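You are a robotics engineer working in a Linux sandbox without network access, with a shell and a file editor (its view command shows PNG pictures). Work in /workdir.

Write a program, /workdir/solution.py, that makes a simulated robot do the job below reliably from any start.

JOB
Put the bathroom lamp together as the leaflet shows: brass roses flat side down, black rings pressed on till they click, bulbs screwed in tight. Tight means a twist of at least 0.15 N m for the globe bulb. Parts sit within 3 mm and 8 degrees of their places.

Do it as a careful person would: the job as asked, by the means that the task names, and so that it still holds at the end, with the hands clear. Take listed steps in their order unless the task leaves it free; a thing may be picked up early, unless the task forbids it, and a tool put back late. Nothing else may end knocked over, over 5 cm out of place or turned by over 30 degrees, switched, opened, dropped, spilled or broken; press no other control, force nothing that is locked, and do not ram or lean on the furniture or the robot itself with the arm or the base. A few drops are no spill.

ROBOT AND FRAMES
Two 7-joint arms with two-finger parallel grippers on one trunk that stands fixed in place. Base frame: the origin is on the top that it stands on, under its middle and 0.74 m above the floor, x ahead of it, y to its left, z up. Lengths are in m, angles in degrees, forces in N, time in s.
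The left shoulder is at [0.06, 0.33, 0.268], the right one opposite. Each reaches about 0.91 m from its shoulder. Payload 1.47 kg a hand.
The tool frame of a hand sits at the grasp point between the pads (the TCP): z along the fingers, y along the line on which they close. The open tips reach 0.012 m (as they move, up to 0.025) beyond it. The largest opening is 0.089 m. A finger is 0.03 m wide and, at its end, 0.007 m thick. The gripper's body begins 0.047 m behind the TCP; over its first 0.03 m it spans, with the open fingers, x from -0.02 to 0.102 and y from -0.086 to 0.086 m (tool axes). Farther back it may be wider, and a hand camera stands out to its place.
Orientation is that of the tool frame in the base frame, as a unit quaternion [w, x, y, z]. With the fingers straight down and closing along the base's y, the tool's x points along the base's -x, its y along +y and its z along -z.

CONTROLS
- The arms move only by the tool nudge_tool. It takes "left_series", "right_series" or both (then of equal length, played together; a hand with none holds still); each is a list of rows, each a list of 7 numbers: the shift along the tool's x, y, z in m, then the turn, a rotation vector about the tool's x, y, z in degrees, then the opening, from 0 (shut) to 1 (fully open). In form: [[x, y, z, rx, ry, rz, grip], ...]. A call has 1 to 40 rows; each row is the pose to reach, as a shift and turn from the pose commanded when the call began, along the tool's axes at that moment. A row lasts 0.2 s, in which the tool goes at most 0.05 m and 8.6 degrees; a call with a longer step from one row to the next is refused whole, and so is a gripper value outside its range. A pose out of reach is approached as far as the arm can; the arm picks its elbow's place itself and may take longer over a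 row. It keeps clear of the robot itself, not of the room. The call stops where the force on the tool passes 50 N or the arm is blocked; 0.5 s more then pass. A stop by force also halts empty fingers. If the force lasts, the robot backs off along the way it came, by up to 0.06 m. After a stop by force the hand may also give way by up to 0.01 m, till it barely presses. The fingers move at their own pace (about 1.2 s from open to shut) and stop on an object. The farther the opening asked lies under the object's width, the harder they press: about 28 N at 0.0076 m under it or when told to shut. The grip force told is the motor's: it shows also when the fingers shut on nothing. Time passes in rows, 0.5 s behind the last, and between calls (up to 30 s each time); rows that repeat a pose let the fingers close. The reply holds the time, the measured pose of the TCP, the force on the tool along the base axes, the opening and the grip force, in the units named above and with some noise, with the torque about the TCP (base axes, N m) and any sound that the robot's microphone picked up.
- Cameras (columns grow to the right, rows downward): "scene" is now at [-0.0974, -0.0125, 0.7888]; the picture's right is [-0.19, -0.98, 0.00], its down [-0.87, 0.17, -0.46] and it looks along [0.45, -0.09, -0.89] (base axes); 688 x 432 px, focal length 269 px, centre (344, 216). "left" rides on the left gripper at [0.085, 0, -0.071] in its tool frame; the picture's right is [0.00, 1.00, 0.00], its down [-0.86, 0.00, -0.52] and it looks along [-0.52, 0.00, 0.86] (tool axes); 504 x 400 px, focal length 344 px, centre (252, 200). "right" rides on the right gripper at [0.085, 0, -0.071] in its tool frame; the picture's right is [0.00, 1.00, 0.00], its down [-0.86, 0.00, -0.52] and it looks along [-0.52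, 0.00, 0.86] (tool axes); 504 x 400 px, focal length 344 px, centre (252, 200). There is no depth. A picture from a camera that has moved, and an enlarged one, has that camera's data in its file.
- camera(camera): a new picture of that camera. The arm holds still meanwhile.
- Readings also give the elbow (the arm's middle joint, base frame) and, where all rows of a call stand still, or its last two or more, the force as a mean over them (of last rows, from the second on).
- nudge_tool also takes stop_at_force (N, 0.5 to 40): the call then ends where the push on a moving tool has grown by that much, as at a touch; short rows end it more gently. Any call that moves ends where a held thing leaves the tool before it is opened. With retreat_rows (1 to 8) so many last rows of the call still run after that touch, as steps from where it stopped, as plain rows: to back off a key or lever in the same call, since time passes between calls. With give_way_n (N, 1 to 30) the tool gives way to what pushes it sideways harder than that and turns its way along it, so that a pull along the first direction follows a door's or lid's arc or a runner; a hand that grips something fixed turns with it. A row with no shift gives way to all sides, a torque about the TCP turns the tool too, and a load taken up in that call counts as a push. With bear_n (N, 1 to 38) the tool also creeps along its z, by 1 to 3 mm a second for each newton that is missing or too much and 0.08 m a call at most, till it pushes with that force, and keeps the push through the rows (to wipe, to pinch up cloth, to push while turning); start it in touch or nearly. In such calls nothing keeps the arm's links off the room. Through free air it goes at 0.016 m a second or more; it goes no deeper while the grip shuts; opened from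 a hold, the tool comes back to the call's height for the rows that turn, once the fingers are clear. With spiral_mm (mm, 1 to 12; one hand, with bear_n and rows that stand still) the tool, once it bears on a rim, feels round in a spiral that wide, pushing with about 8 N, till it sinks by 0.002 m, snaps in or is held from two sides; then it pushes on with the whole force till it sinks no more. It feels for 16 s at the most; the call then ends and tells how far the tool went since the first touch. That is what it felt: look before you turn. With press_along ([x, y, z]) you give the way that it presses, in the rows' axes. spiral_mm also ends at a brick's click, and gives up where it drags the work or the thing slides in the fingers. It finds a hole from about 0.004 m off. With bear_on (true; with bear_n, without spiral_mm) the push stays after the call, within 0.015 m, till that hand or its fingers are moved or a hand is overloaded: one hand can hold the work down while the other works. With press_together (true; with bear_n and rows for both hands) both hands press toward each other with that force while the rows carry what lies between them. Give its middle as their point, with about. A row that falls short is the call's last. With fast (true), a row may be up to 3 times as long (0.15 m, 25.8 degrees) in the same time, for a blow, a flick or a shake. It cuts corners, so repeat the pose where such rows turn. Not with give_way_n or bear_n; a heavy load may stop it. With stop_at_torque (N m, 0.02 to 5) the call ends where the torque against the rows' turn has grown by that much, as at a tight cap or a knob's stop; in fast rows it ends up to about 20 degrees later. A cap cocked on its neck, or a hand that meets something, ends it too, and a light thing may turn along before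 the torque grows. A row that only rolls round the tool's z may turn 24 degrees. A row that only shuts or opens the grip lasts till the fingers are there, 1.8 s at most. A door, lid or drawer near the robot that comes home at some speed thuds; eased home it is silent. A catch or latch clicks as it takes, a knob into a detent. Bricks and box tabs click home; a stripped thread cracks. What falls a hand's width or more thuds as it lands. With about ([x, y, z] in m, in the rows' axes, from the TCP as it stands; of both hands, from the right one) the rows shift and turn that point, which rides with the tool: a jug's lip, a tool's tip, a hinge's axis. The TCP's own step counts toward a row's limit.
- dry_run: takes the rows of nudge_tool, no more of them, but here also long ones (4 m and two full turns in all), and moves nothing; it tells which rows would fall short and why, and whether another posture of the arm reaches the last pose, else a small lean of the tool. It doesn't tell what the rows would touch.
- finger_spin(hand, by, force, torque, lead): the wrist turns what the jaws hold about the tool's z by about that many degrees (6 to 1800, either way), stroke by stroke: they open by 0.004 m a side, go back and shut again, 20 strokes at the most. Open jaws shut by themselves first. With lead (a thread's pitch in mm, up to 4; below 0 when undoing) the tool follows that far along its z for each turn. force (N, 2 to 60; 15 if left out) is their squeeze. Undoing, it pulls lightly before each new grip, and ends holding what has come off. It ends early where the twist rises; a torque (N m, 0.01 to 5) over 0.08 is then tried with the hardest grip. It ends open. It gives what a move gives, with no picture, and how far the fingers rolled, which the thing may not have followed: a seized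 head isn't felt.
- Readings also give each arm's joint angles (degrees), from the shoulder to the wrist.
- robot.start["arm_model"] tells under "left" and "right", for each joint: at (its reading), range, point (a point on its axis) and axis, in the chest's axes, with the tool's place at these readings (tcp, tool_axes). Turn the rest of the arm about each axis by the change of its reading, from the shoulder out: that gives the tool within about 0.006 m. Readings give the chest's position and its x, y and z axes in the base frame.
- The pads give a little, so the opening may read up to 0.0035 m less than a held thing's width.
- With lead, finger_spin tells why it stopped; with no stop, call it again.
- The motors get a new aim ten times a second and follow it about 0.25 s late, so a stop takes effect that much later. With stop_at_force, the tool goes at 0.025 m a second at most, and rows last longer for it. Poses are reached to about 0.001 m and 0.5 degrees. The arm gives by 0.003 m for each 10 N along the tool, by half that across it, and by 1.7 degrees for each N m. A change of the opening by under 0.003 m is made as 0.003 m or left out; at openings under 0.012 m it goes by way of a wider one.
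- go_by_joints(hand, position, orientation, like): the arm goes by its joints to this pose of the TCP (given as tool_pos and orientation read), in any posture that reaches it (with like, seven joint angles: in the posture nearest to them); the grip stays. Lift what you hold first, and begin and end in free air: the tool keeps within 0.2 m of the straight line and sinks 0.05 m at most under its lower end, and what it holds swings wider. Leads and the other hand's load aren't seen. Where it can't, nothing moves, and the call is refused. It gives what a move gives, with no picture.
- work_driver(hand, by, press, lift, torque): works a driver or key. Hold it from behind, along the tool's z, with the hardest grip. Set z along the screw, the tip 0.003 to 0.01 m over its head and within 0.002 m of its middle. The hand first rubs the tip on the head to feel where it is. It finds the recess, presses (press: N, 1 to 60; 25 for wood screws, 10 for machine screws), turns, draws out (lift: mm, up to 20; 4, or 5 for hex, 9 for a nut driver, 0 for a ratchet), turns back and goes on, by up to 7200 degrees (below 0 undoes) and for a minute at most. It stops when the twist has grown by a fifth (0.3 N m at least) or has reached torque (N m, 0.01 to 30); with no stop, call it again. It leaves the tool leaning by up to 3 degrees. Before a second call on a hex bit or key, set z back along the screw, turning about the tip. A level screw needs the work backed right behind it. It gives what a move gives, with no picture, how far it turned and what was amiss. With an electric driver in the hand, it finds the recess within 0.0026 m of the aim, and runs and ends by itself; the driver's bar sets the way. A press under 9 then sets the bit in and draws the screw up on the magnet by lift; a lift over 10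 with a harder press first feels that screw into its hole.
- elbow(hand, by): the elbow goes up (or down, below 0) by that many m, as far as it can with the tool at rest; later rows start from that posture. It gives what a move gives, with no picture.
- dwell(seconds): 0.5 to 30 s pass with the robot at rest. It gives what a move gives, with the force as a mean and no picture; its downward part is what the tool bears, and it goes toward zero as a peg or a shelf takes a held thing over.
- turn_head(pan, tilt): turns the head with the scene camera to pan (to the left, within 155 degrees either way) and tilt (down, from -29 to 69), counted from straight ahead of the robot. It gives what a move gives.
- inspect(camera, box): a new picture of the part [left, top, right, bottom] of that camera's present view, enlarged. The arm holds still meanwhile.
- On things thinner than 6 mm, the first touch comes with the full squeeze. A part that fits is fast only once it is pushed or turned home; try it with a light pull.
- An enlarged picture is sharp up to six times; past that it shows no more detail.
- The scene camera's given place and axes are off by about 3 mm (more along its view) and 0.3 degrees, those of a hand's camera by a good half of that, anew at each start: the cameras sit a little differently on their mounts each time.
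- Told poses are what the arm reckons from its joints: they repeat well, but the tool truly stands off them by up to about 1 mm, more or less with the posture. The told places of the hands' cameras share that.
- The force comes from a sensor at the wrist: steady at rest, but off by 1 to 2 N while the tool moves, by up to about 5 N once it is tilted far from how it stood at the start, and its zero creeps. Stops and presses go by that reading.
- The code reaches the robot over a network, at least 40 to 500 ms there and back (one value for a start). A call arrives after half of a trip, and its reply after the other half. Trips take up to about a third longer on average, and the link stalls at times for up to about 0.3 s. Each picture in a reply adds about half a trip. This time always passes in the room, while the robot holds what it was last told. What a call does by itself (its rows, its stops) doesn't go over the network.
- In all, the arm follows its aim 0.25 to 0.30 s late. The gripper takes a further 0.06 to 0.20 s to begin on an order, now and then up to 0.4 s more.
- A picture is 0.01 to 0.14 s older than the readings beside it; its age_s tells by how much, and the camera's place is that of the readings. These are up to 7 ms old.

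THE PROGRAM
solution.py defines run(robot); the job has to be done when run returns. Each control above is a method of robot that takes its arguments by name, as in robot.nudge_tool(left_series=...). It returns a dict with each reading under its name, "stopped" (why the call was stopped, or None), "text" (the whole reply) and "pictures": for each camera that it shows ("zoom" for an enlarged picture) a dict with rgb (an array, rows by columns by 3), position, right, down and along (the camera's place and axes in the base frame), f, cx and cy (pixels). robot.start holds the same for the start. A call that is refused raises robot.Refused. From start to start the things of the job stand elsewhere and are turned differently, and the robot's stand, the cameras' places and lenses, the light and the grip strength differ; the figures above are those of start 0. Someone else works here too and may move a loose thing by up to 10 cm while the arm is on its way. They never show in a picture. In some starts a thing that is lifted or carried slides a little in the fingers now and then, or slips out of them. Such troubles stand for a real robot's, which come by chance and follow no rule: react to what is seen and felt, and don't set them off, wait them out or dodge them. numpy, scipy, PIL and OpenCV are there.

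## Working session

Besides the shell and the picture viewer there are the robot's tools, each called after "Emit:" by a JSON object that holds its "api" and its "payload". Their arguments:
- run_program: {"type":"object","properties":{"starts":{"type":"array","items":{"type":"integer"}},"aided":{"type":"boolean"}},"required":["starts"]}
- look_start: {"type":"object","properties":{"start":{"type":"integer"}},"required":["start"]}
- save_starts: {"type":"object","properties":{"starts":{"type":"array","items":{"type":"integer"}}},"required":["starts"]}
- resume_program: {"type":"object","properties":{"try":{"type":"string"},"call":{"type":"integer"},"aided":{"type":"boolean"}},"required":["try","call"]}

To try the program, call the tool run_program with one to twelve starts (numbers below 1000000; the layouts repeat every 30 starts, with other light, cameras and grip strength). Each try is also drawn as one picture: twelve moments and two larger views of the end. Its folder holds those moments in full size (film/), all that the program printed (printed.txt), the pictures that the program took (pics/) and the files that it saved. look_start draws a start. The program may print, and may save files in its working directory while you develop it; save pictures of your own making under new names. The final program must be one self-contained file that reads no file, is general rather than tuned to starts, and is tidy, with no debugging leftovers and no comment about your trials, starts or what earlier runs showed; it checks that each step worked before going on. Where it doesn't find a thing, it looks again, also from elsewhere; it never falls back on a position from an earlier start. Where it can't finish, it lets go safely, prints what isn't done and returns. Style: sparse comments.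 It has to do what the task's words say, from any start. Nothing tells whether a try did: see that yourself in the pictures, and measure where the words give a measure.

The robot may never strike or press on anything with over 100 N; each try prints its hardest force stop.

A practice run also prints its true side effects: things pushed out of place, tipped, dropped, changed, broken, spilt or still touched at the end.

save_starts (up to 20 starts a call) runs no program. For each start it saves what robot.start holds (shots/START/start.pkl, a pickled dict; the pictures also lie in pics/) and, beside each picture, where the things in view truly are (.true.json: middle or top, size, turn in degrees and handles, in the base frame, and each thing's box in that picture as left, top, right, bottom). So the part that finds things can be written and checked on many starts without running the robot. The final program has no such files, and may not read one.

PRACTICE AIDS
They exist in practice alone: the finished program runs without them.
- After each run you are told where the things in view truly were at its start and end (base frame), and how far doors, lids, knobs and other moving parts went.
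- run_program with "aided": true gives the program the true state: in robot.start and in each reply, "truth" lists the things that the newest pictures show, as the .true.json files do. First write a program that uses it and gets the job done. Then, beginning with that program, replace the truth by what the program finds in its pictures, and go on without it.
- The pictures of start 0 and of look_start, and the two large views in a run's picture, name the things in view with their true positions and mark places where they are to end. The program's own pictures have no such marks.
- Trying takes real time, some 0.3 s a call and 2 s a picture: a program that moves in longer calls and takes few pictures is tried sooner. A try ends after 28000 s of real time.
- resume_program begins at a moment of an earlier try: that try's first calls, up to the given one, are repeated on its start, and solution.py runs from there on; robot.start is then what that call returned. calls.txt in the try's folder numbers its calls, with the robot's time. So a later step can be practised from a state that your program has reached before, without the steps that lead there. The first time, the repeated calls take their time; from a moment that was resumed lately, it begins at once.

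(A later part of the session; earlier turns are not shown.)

View /workdir/dev/m6.png

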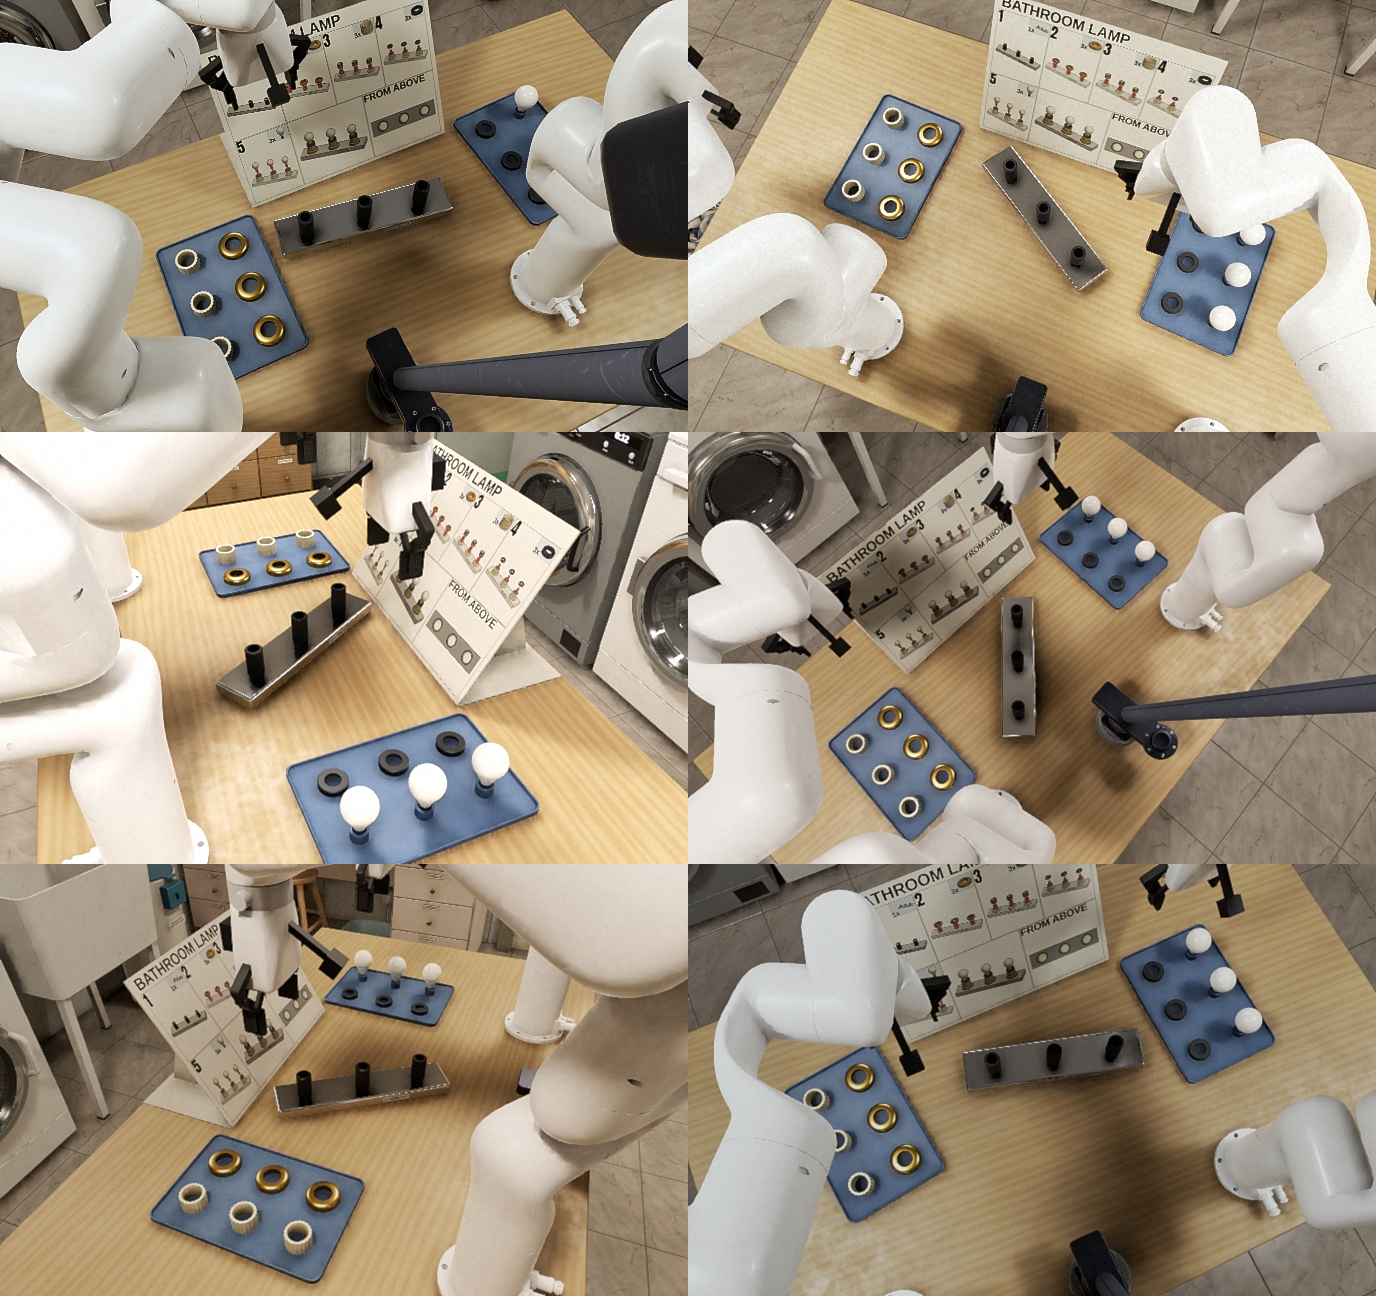

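View /workdir/dev/m12.png

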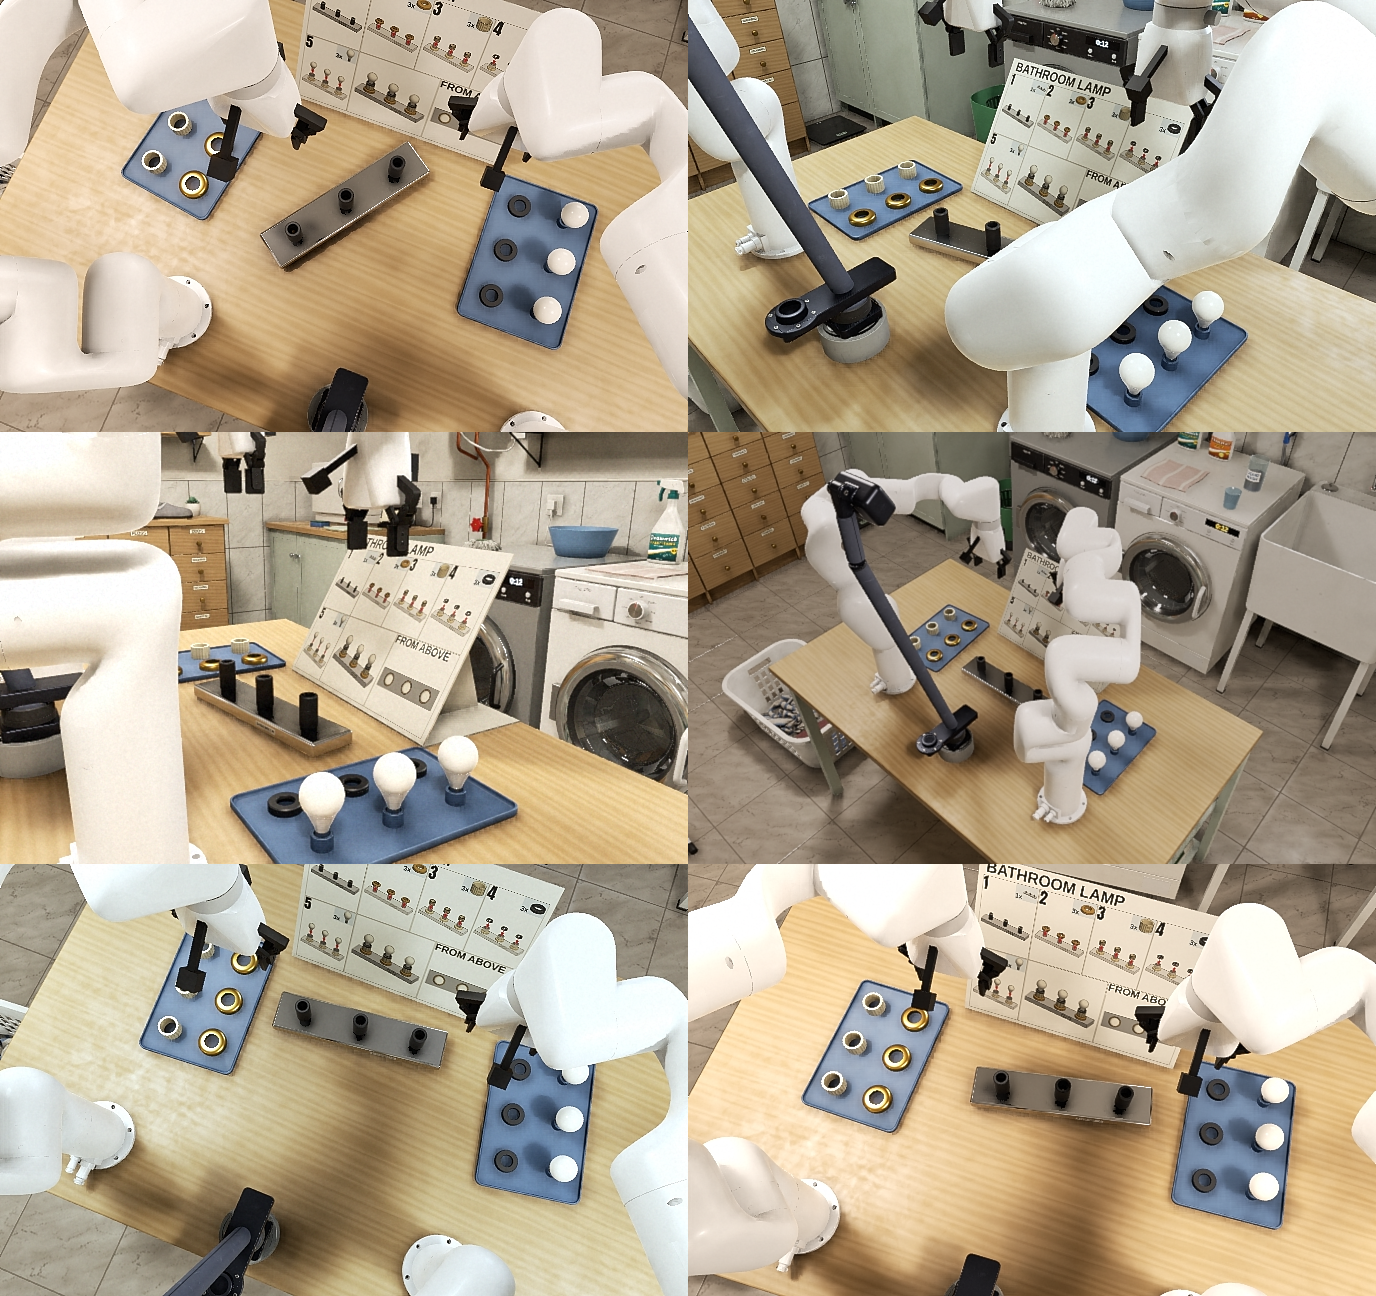

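```bash
cd /workdir; grep "tray" dev/survey.txt | head -60 | awk '{print $2,$4,$5,$10}' | sort | column -c 200; grep -E "rose|sleeve |ring|globe" dev/survey.txt | grep -v tray | awk '{print $1,$2,$3,$4,$5,$6,$(NF-1),$NF}' | sort | uniq -c
```

```text
      1 fluted sleeve 2 [0.038, 0.038, 0.026] [0.005, 0.031]
     39 fluted sleeve 3 [0.038, 0.038, 0.026] [0.005, 0.031]
      3 globe bulb 2 [0.045, 0.045, 0.08] [0.005, 0.085]
     37 globe bulb 3 [0.045, 0.045, 0.08] [0.005, 0.085]
     40 lamp rose 3 [0.052, 0.052, 0.013] [0.005, 0.018]
      2 locking ring 2 [0.04, 0.04, 0.01] [0.005, 0.016]
     38 locking ring 3 [0.04, 0.04, 0.01] [0.005, 0.016]bash: column: command not found
```

```bash
cd /workdir; grep "tray" dev/survey.txt | head -60 | awk '{print $2,$4,$5,$10}' | sort | paste - - - ; cat > dev/lib0.py <<'E'
import numpy as np, cv2, pickle
from scipy.spatial.transform import Rotation as Rot

def qmat(q):
    return Rot.from_quat([q[1],q[2],q[3],q[0]]).as_matrix()
def down(yaw=0.0, pitch=0.0):
    return Rot.from_euler('z',yaw,degrees=True).as_matrix() @ Rot.from_euler('y',pitch,degrees=True).as_matrix() @ np.diag([-1.,1.,-1.])
class Arm:
    def __init__(s, robot, name):
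        s.r, s.n = robot, name
        s.last = robot.start
        s.sync(); s.grip = min(1.0, s.last[name+'_width']/0.0888)
    def sync(s):
        s.p = np.array(s.last[s.n+'_tool_pos'],float); s.R = qmat(s.last[s.n+'_orientation'])
    def rows(s, p, R, grip, step, turn):
        d = s.R.T @ (np.array(p)-s.p); rv = Rot.from_matrix(s.R.T@R).as_rotvec(degrees=True)
        n = int(max(1,np.ceil(np.linalg.norm(d)/step), np.ceil(np.linalg.norm(rv)/turn)))
        return [[*(d*k/n),*(rv*k/n),grip] for k in range(1,n+1)]
    def go(s, p, R=None, grip=None, step=0.04, turn=8, hold=0, **kw):
        R = s.R if R is None else R
        if grip is not None: s.grip = grip
        rows = s.rows(p,R,s.grip,step,turn)
        rows += [rows[-1]]*hold
        rows = [[float(v) for v in r] for r in rows]
        s.last = s.r.nudge_tool(**{s.n+'_series':rows}, **kw)
        if s.last['stopped'] or kw: s.sync()
        else: s.p, s.R = np.array(p,float), R
        return s.last
    def say(s, tag=''):
        l=s.last; n=s.n
        print(tag, 't',l['clock'],'pos',l[n+'_tool_pos'],'F',l[n+'_ft_force'],'T',l[n+'_torque'],'w',l[n+'_width'],'gf',l[n+'_grip_force'],'stop',l['stopped'])
def things(r,name): return [t for t in r['truth'] if t['name']==name]
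E
cat > dev/e1.py <<'E'
def run(robot):
    print(robot.start.keys()); print(robot.start['truth'])
    L=Arm(robot,'left'); R=Arm(robot,'right')
    r=robot.inspect(camera='scene',box=[290,0,550,200]); print(r['text'])
    r=L.go([0.33,0.42,0.25],down()); print(r['text'], r.keys(), r['pictures'].keys())
    r=R.go([0.42,-0.25,0.30],down()); 
    robot.camera(camera='left'); robot.camera(camera='right')
    r=R.go([0.40,0.0,0.30],down(0,-20)); print(r['text'])
    r=robot.camera(camera='right'); print(r['text'])
    r=R.go([0.36,0.08,0.16],down(0,-35)); print(r['text'])
    robot.camera(camera='right')
    r=R.go([0.38,0.093,0.20],down(0,0));
    robot.camera(camera='right')
    r=R.go([0.38,0.093,0.10],down(0,0));
    robot.camera(camera='right')
    robot.inspect(camera='right',box=[190,170,314,270])
    r=R.go([0.38,0.093,0.25],down(0,0));
    r=R.go([0.38,-0.26,0.25],down(0,0));
    r=R.go([0.36,-0.26,0.13],down(0,0));
    robot.camera(camera='right')
    r=L.go([0.36,0.42,0.09],down(0,0));
    robot.camera(camera='left')
    robot.inspect(camera='scene',box=[290,0,430,110])
    robot.inspect(camera='scene',box=[410,30,550,140])
    robot.inspect(camera='scene',box=[280,80,420,190])
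E
cat dev/lib0.py dev/e1.py > solution.py
```

```text
bulb [0.269, -0.35, -94.0	bulb [0.27, -0.359, -96.0	bulb [0.273, -0.343, -88.0
bulb [0.275, -0.251, -88.0	bulb [0.275, -0.301, -89.0	bulb [0.278, -0.36, -86.0
bulb [0.278, -0.411, -83.0	bulb [0.278, -0.442, -88.0	bulb [0.28, -0.36, -91.0
bulb [0.29, -0.298, -91.0	bulb [0.297, -0.363, -93.0	bulb [0.304, -0.31, -94.0
bulb [0.304, -0.457, -86.0	bulb [0.306, -0.413, -91.0	bulb [0.308, -0.263, -91.0
bulb [0.318, -0.295, -93.0	bulb [0.318, -0.311, -98.0	bulb [0.32, -0.33, -90.0
bulb [0.327, -0.256, -88.0	bulb [0.328, -0.458, -84.0	bulb [0.34, -0.347, -91.0
bulb [0.342, -0.304, -90.0	bulb [0.37, -0.23, -90.0	bulb [0.373, -0.391, -88.0
bulb [0.376, -0.359, -82.0	bulb [0.381, -0.41, -81.0	bulb [0.382, -0.345, -89.0
bulb [0.386, -0.251, -94.0	bulb [0.398, -0.361, -89.0	bulb [0.401, -0.347, -92.0
sleeve [0.27, 0.19, -90.0	sleeve [0.27, 0.39, -90.0	sleeve [0.274, 0.316, -89.0
sleeve [0.274, 0.316, -89.0	sleeve [0.275, 0.214, -84.0	sleeve [0.276, 0.319, -97.0
sleeve [0.28, 0.312, -94.0	sleeve [0.285, 0.253, -88.0	sleeve [0.285, 0.266, -91.0
sleeve [0.286, 0.308, -91.0	sleeve [0.288, 0.361, -84.0	sleeve [0.289, 0.374, -93.0
sleeve [0.296, 0.299, -89.0	sleeve [0.297, 0.321, -83.0	sleeve [0.303, 0.365, -85.0
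sleeve [0.313, 0.373, -79.0	sleeve [0.339, 0.313, -92.0	sleeve [0.34, 0.212, -83.0
sleeve [0.343, 0.369, -82.0	sleeve [0.347, 0.37, -80.0	sleeve [0.353, 0.421, -94.0
sleeve [0.354, 0.32, -82.0	sleeve [0.378, 0.422, -99.0	sleeve [0.381, 0.424, -93.0
sleeve [0.383, 0.256, -86.0	sleeve [0.383, 0.321, -93.0	sleeve [0.386, 0.306, -89.0
sleeve [0.387, 0.299, -89.0	sleeve [0.402, 0.273, -83.0	sleeve [0.404, 0.317, -91.0
```

Emit:
{"api": "run_program", "payload": {"starts": [7], "aided": true}}

```text
start 7: the program ran to its end; ended at 20 s after 23 calls; force stops 0; side effects: none; picture: runs/004_start7/film.png
truly, at the start (base frame, m): lamp bar middle [0.379, 0.093, 0.035], turned 57.0 degrees; lamp rose middle [0.291, 0.389, 0.012], turned -93.0 degrees; fluted sleeve middle [0.296, 0.474, 0.018], turned -93.0 degrees; lamp rose middle [0.378, 0.384, 0.012], turned -93.0 degrees; fluted sleeve middle [0.383, 0.469, 0.018], turned -93.0 degrees; lamp rose middle [0.466, 0.379, 0.012], turned -93.0 degrees; fluted sleeve middle [0.471, 0.464, 0.018], turned -93.0 degrees; locking ring middle [0.302, -0.2, 0.01], turned -94.0 degrees; globe bulb middle [0.296, -0.284, 0.045], turned -94.0 degrees; locking ring middle [0.39, -0.206, 0.01], turned -94.0 degrees; globe bulb middle [0.383, -0.291, 0.045], turned -94.0 degrees; locking ring middle [0.477, -0.212, 0.01], turned -94.0 degrees; globe bulb middle [0.471, -0.297, 0.045], turned -94.0 degrees; blue bulb tray middle [0.386, -0.251, 0.011], turned -94.0 degrees; blue sleeve tray middle [0.381, 0.424, 0.006], turned -93.0 degrees; bathroom lamp leaflet middle [0.617, 0.08, 0.133], turned -90.0 degrees
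truly, at the end (base frame, m): lamp bar middle [0.379, 0.093, 0.035], turned 57.0 degrees; lamp rose middle [0.291, 0.389, 0.012], turned -93.0 degrees; fluted sleeve middle [0.296, 0.474, 0.018], turned -93.0 degrees; lamp rose middle [0.378, 0.384, 0.012], turned -93.0 degrees; fluted sleeve middle [0.383, 0.469, 0.018], turned -93.0 degrees; lamp rose middle [0.466, 0.379, 0.012], turned -93.0 degrees; fluted sleeve middle [0.471, 0.464, 0.018], turned -93.0 degrees; locking ring middle [0.302, -0.2, 0.01], turned -94.0 degrees; globe bulb middle [0.296, -0.284, 0.045], turned -94.0 degrees; locking ring middle [0.39, -0.206, 0.01], turned -94.0 degrees; globe bulb middle [0.383, -0.291, 0.045], turned -94.0 degrees; locking ring middle [0.477, -0.212, 0.01], turned -94.0 degrees; globe bulb middle [0.471, -0.297, 0.045], turned -94.0 degrees; blue sleeve tray middle [0.381, 0.424, 0.006], turned -93.0 degrees; blue bulb tray middle [0.386, -0.251, 0.011], turned -94.0 degrees; bathroom lamp leaflet middle [0.617, 0.08, 0.133], turned -90.0 degrees
33.7, 145.1, 24.6, 78.1, 136.7]
left_elbow: [-0.0009, 0.152, 0.4992]
right_tool_pos: [0.3806, -0.0926, 0.3119]
right_orientation: [0.0, -0.001, 1.0, 0.0]
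right_ft_force: [0.0, 0.1, 0.0]
right_torque: [-0.02, 0.0, 0.0]
right_width: 0.0887
right_grip_force: 0.1
right_joint angles: [48.6, -15.9, -10.5, 119.3, -3.0, 76.4, -140.9]
right_elbow: [0.047, -0.3589, 0.5641]
left joints allow a turn about the tool's z of: [360.0, -90.0]
chest position: [-0.0002, 0.0002, 0.268]
chest axes: [[1.0, 0.0, 0.0], [0.0, 1.0, 0.0], [0.0, 0.0, 1.0]] dict_keys(['stopped', 'text', 'clock', 'left_tool_pos', 'left_orientation', 'left_ft_force', 'left_torque', 'left_width', 'left_grip_force', 'left_joint angles', 'left_elbow', 'right_tool_pos', 'right_orientation', 'right_ft_force', 'right_torque', 'right_width', 'right_grip_force', 'right_joint angles', 'right_elbow', "left joints allow a turn about the tool's z of", 'chest position', 'chest axes', 'truth', 'pictures']) dict_keys([])
clock: 6.8
left_tool_pos: [0.331, 0.4208, 0.2501]
left_orientation: [0.0, 0.0, 1.0, 0.0]
left_ft_force: [0.0, 0.0, 0.2]
left_torque: [0.01, 0.0, 0.01]
left_width: 0.0887
left_grip_force: 0.0
left_joint angles: [-62.2, -47.3, 33.7, 145.2, 24.6, 78.0, 136.7]
left_elbow: [-0.0009, 0.152, 0.4992]
right_tool_pos: [0.3994, 0.0003, 0.2991]
right_orientation: [0.175, 0.001, 0.985, -0.001]
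right_ft_force: [0.3, -0.3, -0.2]
right_torque: [0.03, 0.03, 0.02]
right_width: 0.0887
right_grip_force: 0.0
right_joint angles: [47.9, -11.0, 2.6, 121.6, -17.9, 57.6, -121.3]
right_elbow: [0.0549, -0.3321, 0.566]
right joints allow a turn about the tool's z of: [300.0, -50.0]
chest position: [-0.0002, 0.0002, 0.268]
chest axes: [[1.0, 0.0, 0.0], [0.0, 1.0, 0.0], [0.0, 0.0, 1.0]]
taken
clock: 8.5
left_tool_pos: [0.331, 0.4208, 0.2501]
left_orientation: [0.0, 0.0, 1.0, 0.0]
left_ft_force: [0.0, -0.2, 0.2]
left_torque: [0.03, 0.0, 0.0]
left_width: 0.0887
left_grip_force: 0.2
left_joint angles: [-62.2, -47.3, 33.7, 145.2, 24.6, 78.0, 136.7]
left_elbow: [-0.0009, 0.152, 0.4992]
right_tool_pos: [0.36, 0.0802, 0.1598]
right_orientation: [0.301, 0.002, 0.954, 0.0]
right_ft_force: [0.1, 0.0, 0.3]
right_torque: [0.01, 0.04, 0.0]
right_width: 0.0887
right_grip_force: 0.0
right_joint angles: [50.5, 5.2, 12.8, 129.1, -52.9, 41.6, -77.0]
right_elbow: [0.1, -0.263, 0.5549]
right joints allow a turn about the tool's z of: [250.0, -90.0]
chest position: [-0.0002, 0.0002, 0.268]
chest axes: [[1.0, 0.0, 0.0], [0.0, 1.0, 0.0], [0.0, 0.0, 1.0]]
```

```bash
cd /workdir/runs/004_start7; ls . pics; cat calls.txt | cut -c1-200; head -c 1500 printed.txt; cd /workdir; cat > dev/mont.py <<'E'
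import sys, cv2, numpy as np
def montage(ims, cols, w=None):
    h=max(i.shape[0] for i in ims); ww=max(i.shape[1] for i in ims)
    ims=[cv2.copyMakeBorder(i,0,h-i.shape[0],0,ww-i.shape[1],0) for i in ims]
    while len(ims)%cols: ims.append(np.zeros_like(ims[0]))
    m=np.vstack([np.hstack(ims[k:k+cols]) for k in range(0,len(ims),cols)])
    if w: m=cv2.resize(m,(w,int(m.shape[0]*w/m.shape[1])),interpolation=cv2.INTER_AREA)
    return m
if __name__=='__main__':
    cv2.imwrite(sys.argv[1],montage([cv2.imread(f) for f in sys.argv[3:]],int(sys.argv[2])))
E
python3 dev/mont.py dev/a.png 3 $(ls runs/004_start7/pics/*right.png runs/004_start7/pics/*left.png | grep -v 000_); python3 dev/mont.py dev/b.png 2 $(ls runs/004_start7/pics/*zoom*.png)
```

```text
.:
calls.txt
film
film.png
pics
printed.txt
solution.py

pics:
000_left.json
000_left.png
000_right.json
000_right.png
000_scene.json
000_scene.png
001_zoom.json
001_zoom.png
004_left.json
004_left.png
005_right.json
005_right.png
008_right.json
008_right.png
010_right.json
010_right.png
012_right.json
012_right.png
014_right.json
014_right.png
016_zoom.json
016_zoom.png
021_right.json
021_right.png
023_left.json
023_left.png
024_zoom.json
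024_zoom.png
025_zoom.json
025_zoom.png
026_zoom.json
026_zoom.png
1 0.1 s inspect
2 2.9 s nudge_tool
3 4.5 s nudge_tool
4 4.6 s camera
5 4.7 s camera
6 6.8 s nudge_tool
7 6.8 s camera
8 8.5 s nudge_tool
9 8.6 s camera
10 10.4 s nudge_tool
11 10.5 s camera
12 11.7 s nudge_tool
13 11.8 s camera
14 11.9 s inspect
15 13.5 s nudge_tool
16 16.1 s nudge_tool
17 17.5 s nudge_tool
18 17.7 s camera
19 19.4 s nudge_tool
20 19.4 s camera
21 19.6 s inspect
22 19.7 s inspect
23 19.8 s inspect
dict_keys(['stopped', 'text', 'clock', 'left_tool_pos', 'left_orientation', 'left_ft_force', 'left_torque', 'left_width', 'left_grip_force', 'left_joint angles', 'left_elbow', 'right_tool_pos', 'right_orientation', 'right_ft_force', 'right_torque', 'right_width', 'right_grip_force', 'right_joint angles', 'right_elbow', 'chest position', 'chest axes', 'truth', 'pictures', 'arm_model'])
[{'name': 'lamp bar', 'centre': [0.379, 0.093, 0.035], 'size': [0.33, 0.076, 0.07], 'yaw': 57.0, 'tilt': 0, 'foot_top_z': [0.0, 0.07]}, {'name': 'lamp rose', 'centre': [0.291, 0.389, 0.012], 'size': [0.052, 0.052, 0.013], 'yaw': -93.0, 'tilt': 0, 'foot_top_z': [0.005, 0.018]}, {'name': 'fluted sleeve', 'centre': [0.296, 0.474, 0.018], 'size': [0.038, 0.038, 0.026], 'yaw': -93.0, 'tilt': 0, 'foot_top_z': [0.005, 0.031]}, {'name': 'lamp rose', 'centre': [0.378, 0.384, 0.012], 'size': [0.052, 0.052, 0.013], 'yaw': -93.0, 'tilt': 0, 'foot_top_z': [0.005, 0.018]}, {'name': 'fluted sleeve', 'centre': [0.383, 0.469, 0.018], 'size': [0.038, 0.038, 0.026], 'yaw': -93.0, 'tilt': 0, 'foot_top_z': [0.005, 0.031]}, {'name': 'lamp rose', 'centre': [0.466, 0.379, 0.012], 'size': [0.052, 0.052, 0.013], 'yaw': -93.0, 'tilt': 0, 'foot_top_z': [0.005, 0.018]}, {'name': 'fluted sleeve', 'centre': [0.471, 0.464, 0.018], 'size': [0.038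, 0.038, 0.026], 'yaw': -93.0, 'tilt': 0, 'foot_top_z': [0.005, 0.031]}, {'name': 'locking ring', 'centre': [0.302, -0.2, 0.01], 'size': [0.04, 0.04, 0.01], 'yaw': -94.0, 'tilt': 0, 'fo
```

View /workdir/dev/a.png

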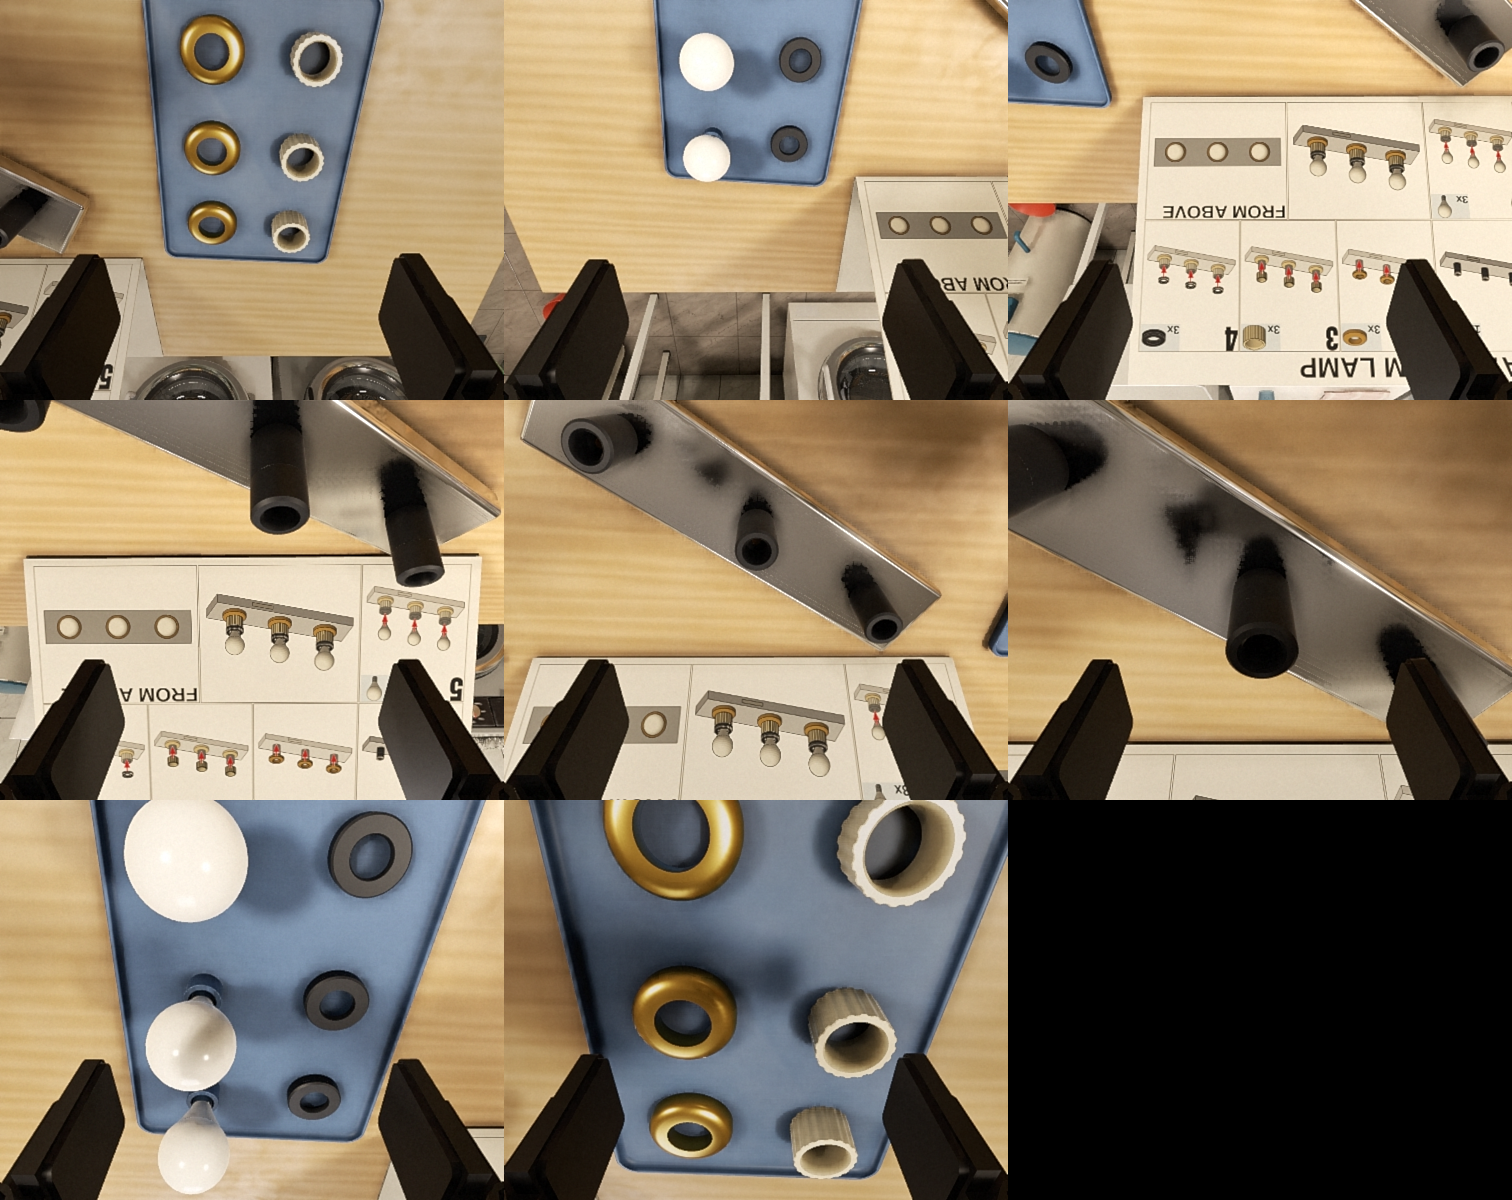

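View /workdir/dev/b.png

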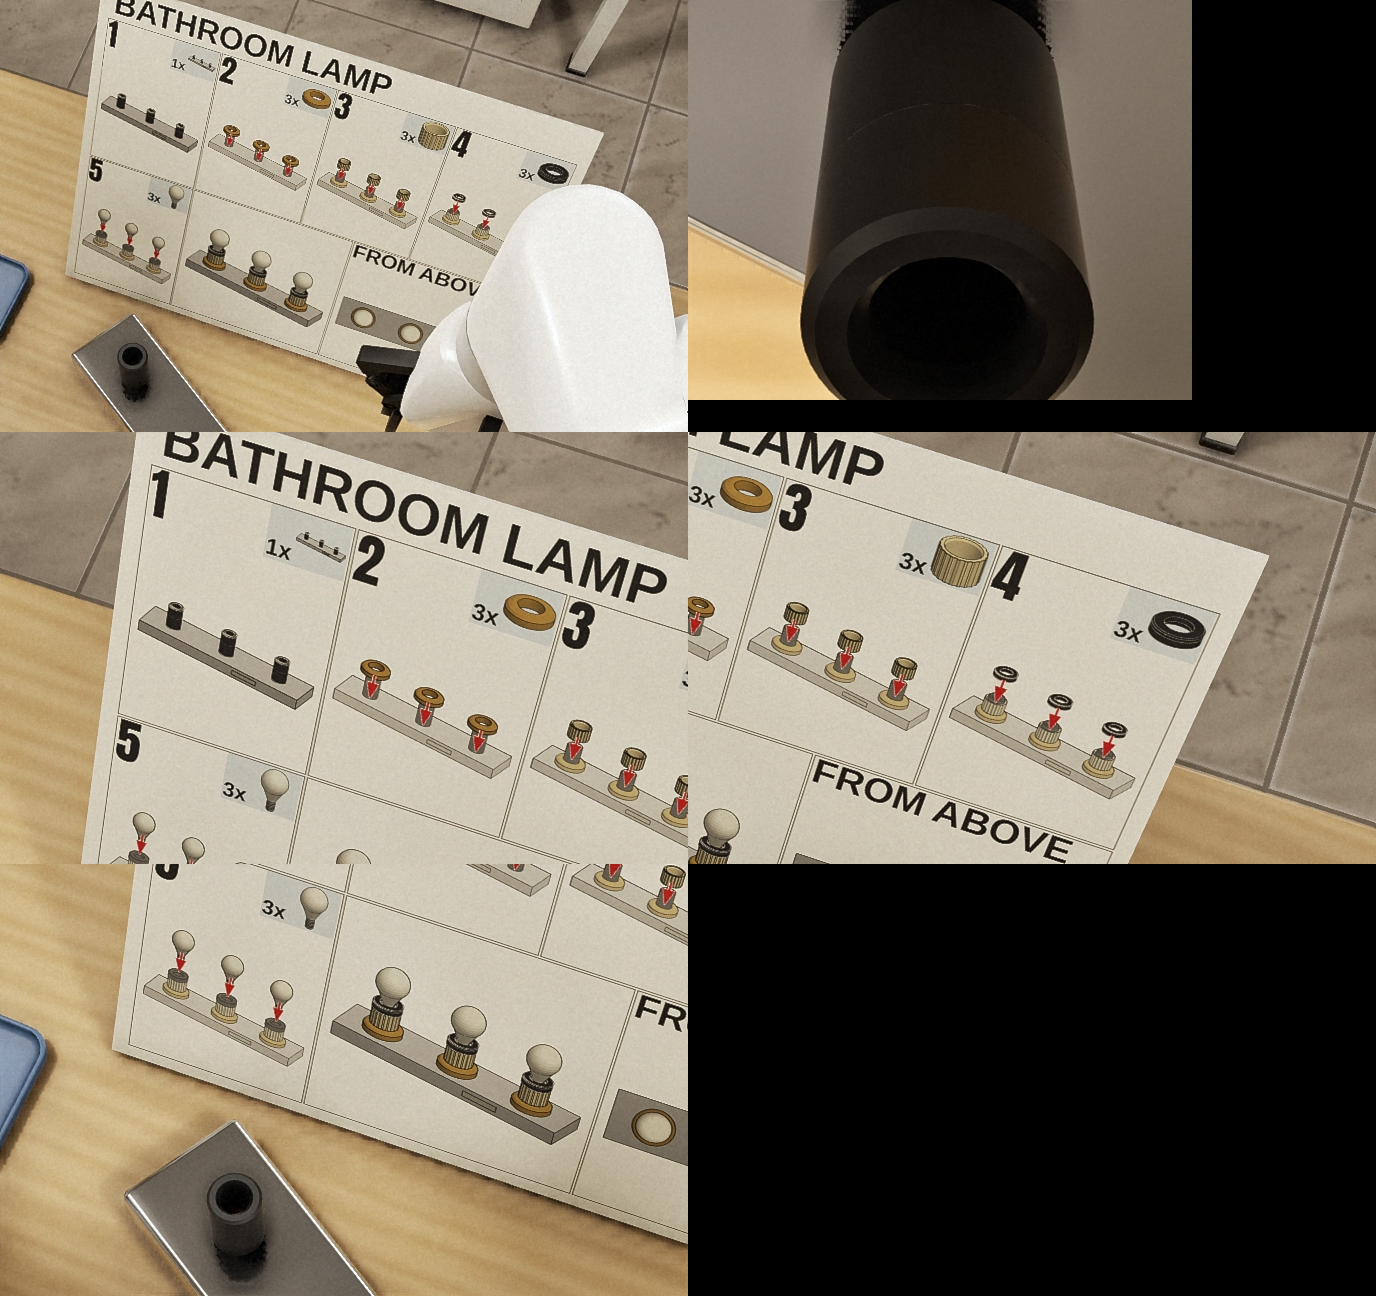

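View /workdir/runs/004_start7/film.png

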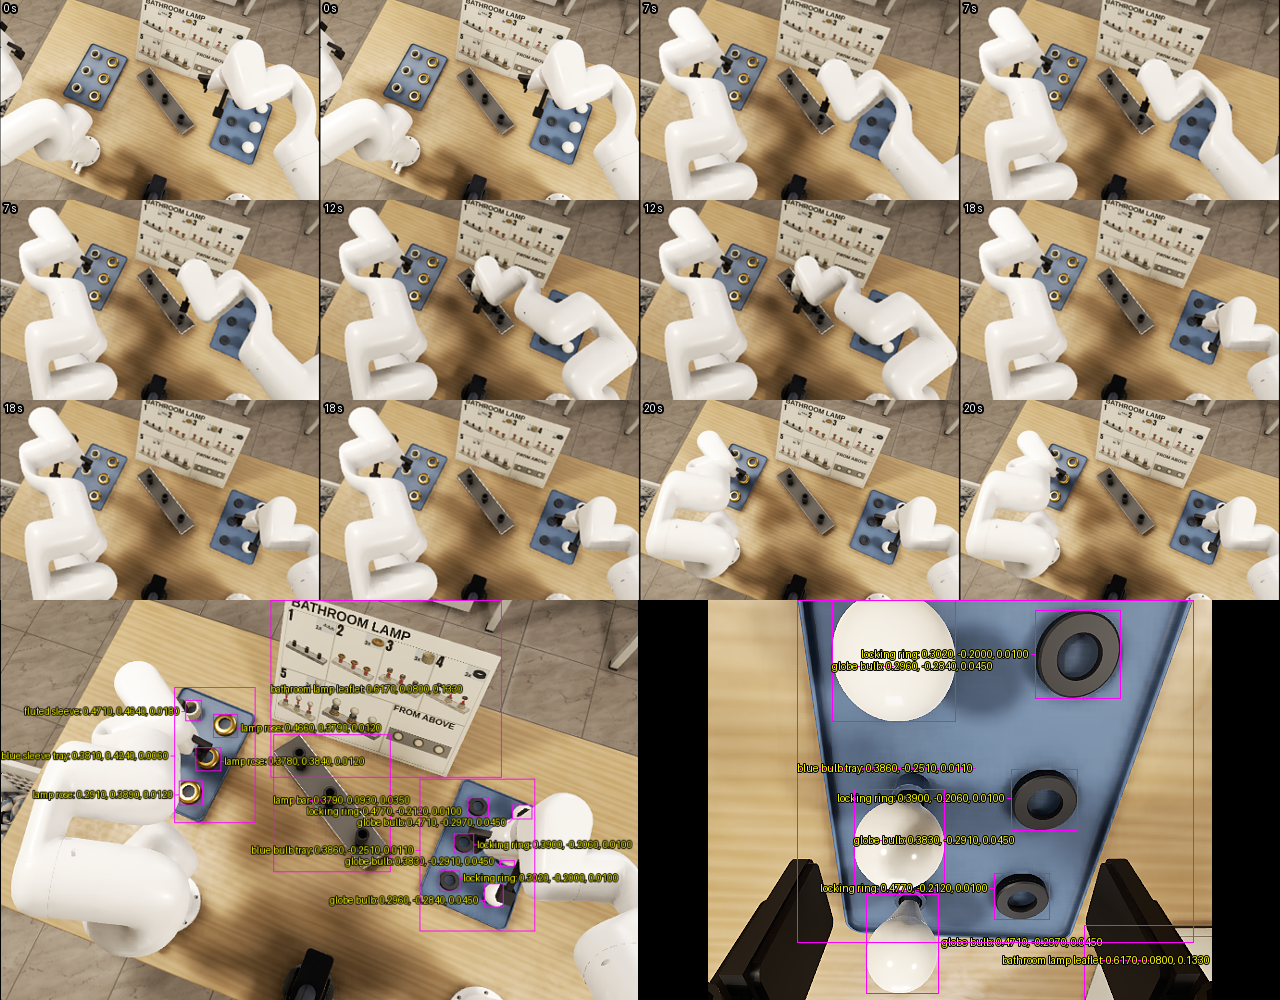

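```bash
cd /workdir; python3 - <<'E'
import json,collections
c=collections.Counter()
for i in range(40):
    for cam in ('scene','left','right'):
        for t in json.load(open(f'shots/{i}/pics/000_{cam}.true.json'))['things']:
            c[(t['name'],t['tilt'],tuple(t['size']),tuple(t['foot_top_z']),tuple(sorted(t.keys())))]+=1
for k,v in sorted(c.items()): print(k,v)
E
cat runs/004_start7/pics/016_zoom.json; ls runs/004_start7/film
```

```text
('bathroom lamp leaflet', 0, (0.42, 0.193, 0.265), (0.0, 0.265), ('box', 'centre', 'foot_top_z', 'name', 'size', 'tilt', 'yaw')) 119
('bathroom lamp leaflet', 0, (0.42, 0.193, 0.265), (0.0, 0.265), ('centre', 'foot_top_z', 'name', 'size', 'tilt', 'yaw')) 1
('blue bulb tray', 0, (0.19, 0.28, 0.021), (0.0, 0.021), ('box', 'centre', 'foot_top_z', 'name', 'size', 'tilt', 'yaw')) 78
('blue bulb tray', 0, (0.19, 0.28, 0.021), (0.0, 0.021), ('centre', 'foot_top_z', 'name', 'size', 'tilt', 'yaw')) 39
('blue sleeve tray', 0, (0.19, 0.28, 0.011), (0.0, 0.011), ('box', 'centre', 'foot_top_z', 'name', 'size', 'tilt', 'yaw')) 78
('blue sleeve tray', 0, (0.19, 0.28, 0.011), (0.0, 0.011), ('centre', 'foot_top_z', 'name', 'size', 'tilt', 'yaw')) 39
('fluted sleeve', 0, (0.038, 0.038, 0.026), (0.005, 0.031), ('box', 'centre', 'foot_top_z', 'name', 'size', 'tilt', 'yaw')) 180
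('fluted sleeve', 0, (0.038, 0.038, 0.026), (0.005, 0.031), ('centre', 'foot_top_z', 'name', 'size', 'tilt', 'yaw')) 177
('globe bulb', 0, (0.045, 0.045, 0.08), (0.005, 0.085), ('box', 'centre', 'foot_top_z', 'name', 'size', 'tilt', 'yaw')) 174
('globe bulb', 0, (0.045, 0.045, 0.08), (0.005, 0.085), ('centre', 'foot_top_z', 'name', 'size', 'tilt', 'yaw')) 177
('lamp bar', 0, (0.33, 0.076, 0.07), (0.0, 0.07), ('box', 'centre', 'foot_top_z', 'name', 'size', 'tilt', 'yaw')) 97
('lamp bar', 0, (0.33, 0.076, 0.07), (0.0, 0.07), ('centre', 'foot_top_z', 'name', 'size', 'tilt', 'yaw')) 23
('lamp rose', 0, (0.052, 0.052, 0.013), (0.005, 0.018), ('box', 'centre', 'foot_top_z', 'name', 'size', 'tilt', 'yaw')) 191
('lamp rose', 0, (0.052, 0.052, 0.013), (0.005, 0.018), ('centre', 'foot_top_z', 'name', 'size', 'tilt', 'yaw')) 169
('locking ring', 0, (0.04, 0.04, 0.01), (0.005, 0.016), ('box', 'centre', 'foot_top_z', 'name', 'size', 'tilt', 'yaw')) 182
('locking ring', 0, (0.04, 0.04, 0.01), (0.005, 0.016), ('centre', 'foot_top_z', 'name', 'size', 'tilt', 'yaw')) 172
{"position": [0.2951, 0.0923, 0.1696], "right": [-0.0011, 1.0, -0.0012], "down": [0.8552, 0.0015, 0.5183], "along": [0.5183, -0.0004, -0.8552], "f": 1375.8, "cx": 252.0, "cy": 120.0, "age_s": 0.027}00_0s.png
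01_0s.png
02_7s.png
03_7s.png
04_7s.png
05_12s.png
06_12s.png
07_18s.png
08_18s.png
09_18s.png
10_20s.png
11_20s.png
```

```bash
cd /workdir; cat > dev/geo.py <<'E'
import json, cv2, numpy as np
def load(f):
    p=json.load(open(f[:-4]+'.json')); p={k:(np.array(v) if isinstance(v,list) else v) for k,v in p.items()}
    p['rgb']=cv2.imread(f)[...,::-1].copy(); return p
def proj(p,X):
    d=np.asarray(X)-p['position']; z=d@p['along']
    return np.stack([p['cx']+p['f']*(d@p['right'])/z, p['cy']+p['f']*(d@p['down'])/z],-1)
def rect(p,c,half,res):
    g=np.arange(-half,half+1e-9,res)
    X=np.stack([c[0]-g[:,None]+0*g[None],c[1]-g[None]+0*g[:,None],c[2]+0*g[None]+0*g[:,None]],-1)
    uv=(proj(p,X)-0.5).astype(np.float32)
    return cv2.remap(p['rgb'],uv[...,0],uv[...,1],cv2.INTER_CUBIC)
def gam(im,g=0.5): return (255*(im/255.)**g).astype(np.uint8)
def grid(im,half,res,step=0.005):
    im=im.copy(); n=im.shape[0]
    k=-int(half/step)
    while k*step<=half:
        v=int(round((half+k*step)/res)); m=n//2
        cv2.line(im,(v,m-4),(v,m+4),(0,255,0),1); cv2.line(im,(m-4,v),(m+4,v),(0,255,0),1); k+=1
    return im
E
python3 - <<'E'
import sys; sys.path.insert(0,'dev')
from geo import *; from mont import montage
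d='runs/004_start7/pics/'
ims=[]
def add(f,c,half=0.03,g=0.5):
    ims.append(grid(gam(rect(load(d+f),c,half,half/200),g),half,half/200)[...,::-1])
add('016_zoom.png',[0.379,0.093,0.07],0.02,0.4)
add('012_right.png',[0.379,0.093,0.07],0.02,0.4)
add('021_right.png',[0.302,-0.2,0.0155])
add('023_left.png',[0.296,0.474,0.031],g=1)
add('004_left.png',[0.291,0.389,0.018],g=1)
add('023_left.png',[0.378,0.384,0.018],g=1)
add('012_right.png',[0.379,0.093,0.07],0.15,0.5)
add('012_right.png',[0.379,0.093,0.02],0.2,0.5)
cv2.imwrite('dev/a.png',montage(ims,4))
E
```

```text
(no output)
```

View /workdir/dev/a.png

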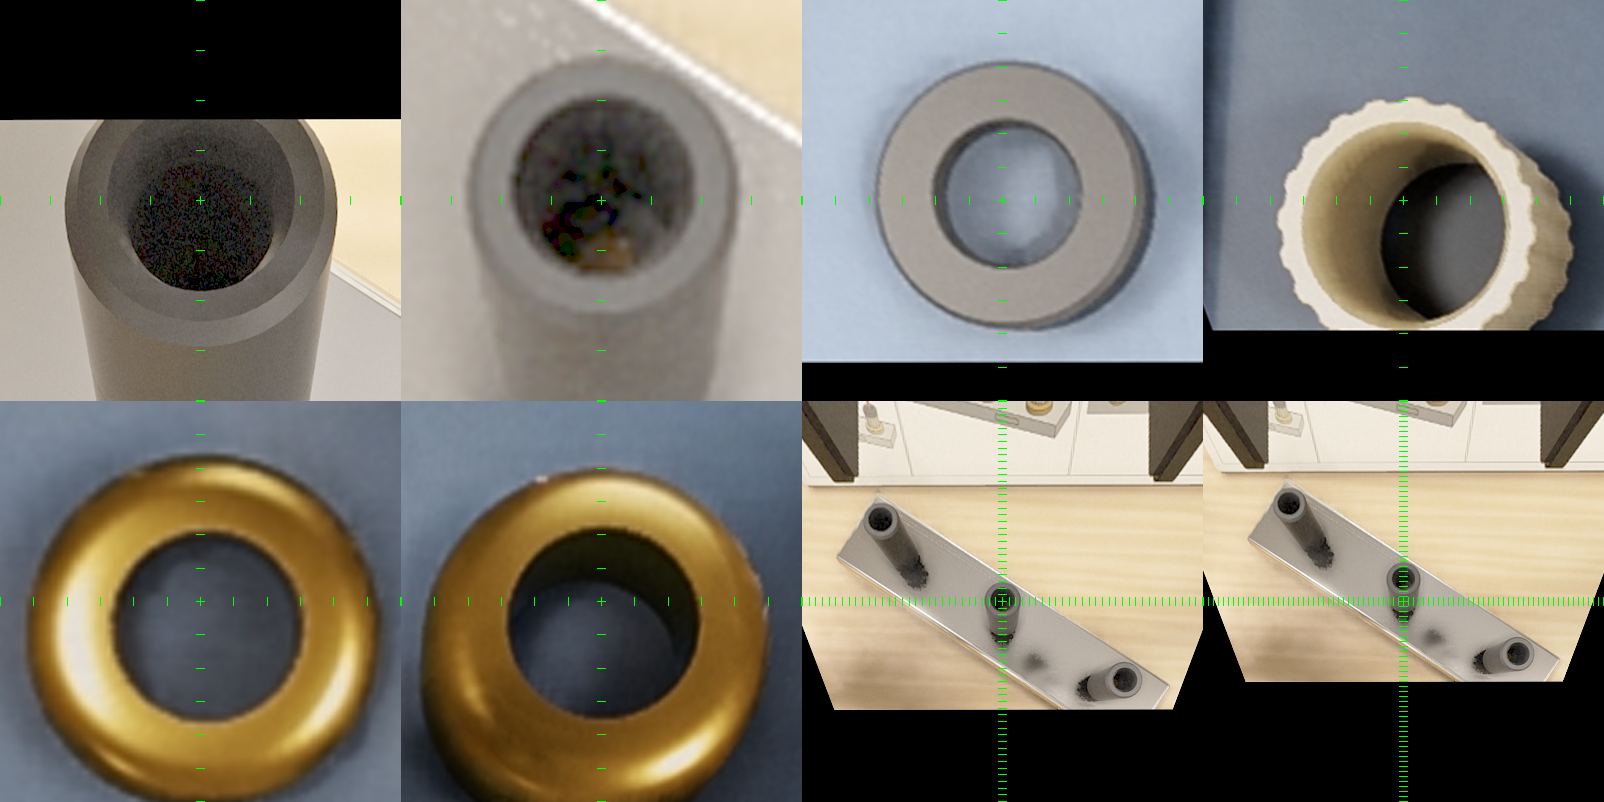

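```bash
cd /workdir; cat > dev/e2.py <<'E'
def run(robot):
    L=Arm(robot,'left'); R=Arm(robot,'right')
    L.go([0.36,0.30,0.25],down()); R.go([0.36,-0.30,0.25],down())
    print(L.last['left_joint angles'],R.last['right_joint angles'])
    first=True
    for A,pts in ((L,[(0.185,0.359,0.03),(0.187,0.274,0.03),(0.182,0.33,0.03)]),(R,[(0.187,-0.321,0.03),(0.193,-0.406,0.07),(0.182,-0.33,0.07)])):
        for p in pts:
            for yaw in (0,45,-45,90,-90,135,-135,179,-179):
                rows=[]
                for q in ([0.30,p[1],0.2],[p[0],p[1],0.2],p):
                    d=A.R.T@(np.array(q)-A.p); rv=Rot.from_matrix(A.R.T@down(yaw)).as_rotvec(degrees=True)
                    rows.append([float(v) for v in (*d,*rv,0.7)])
                r=robot.dry_run(**{A.n+'_series':rows})
                if first: print(r); first=False
                print(A.n,p,yaw,r['text'].split('clock')[0][:400])
E
cat dev/lib0.py dev/e2.py > solution.py
```

```text
(no output)
```

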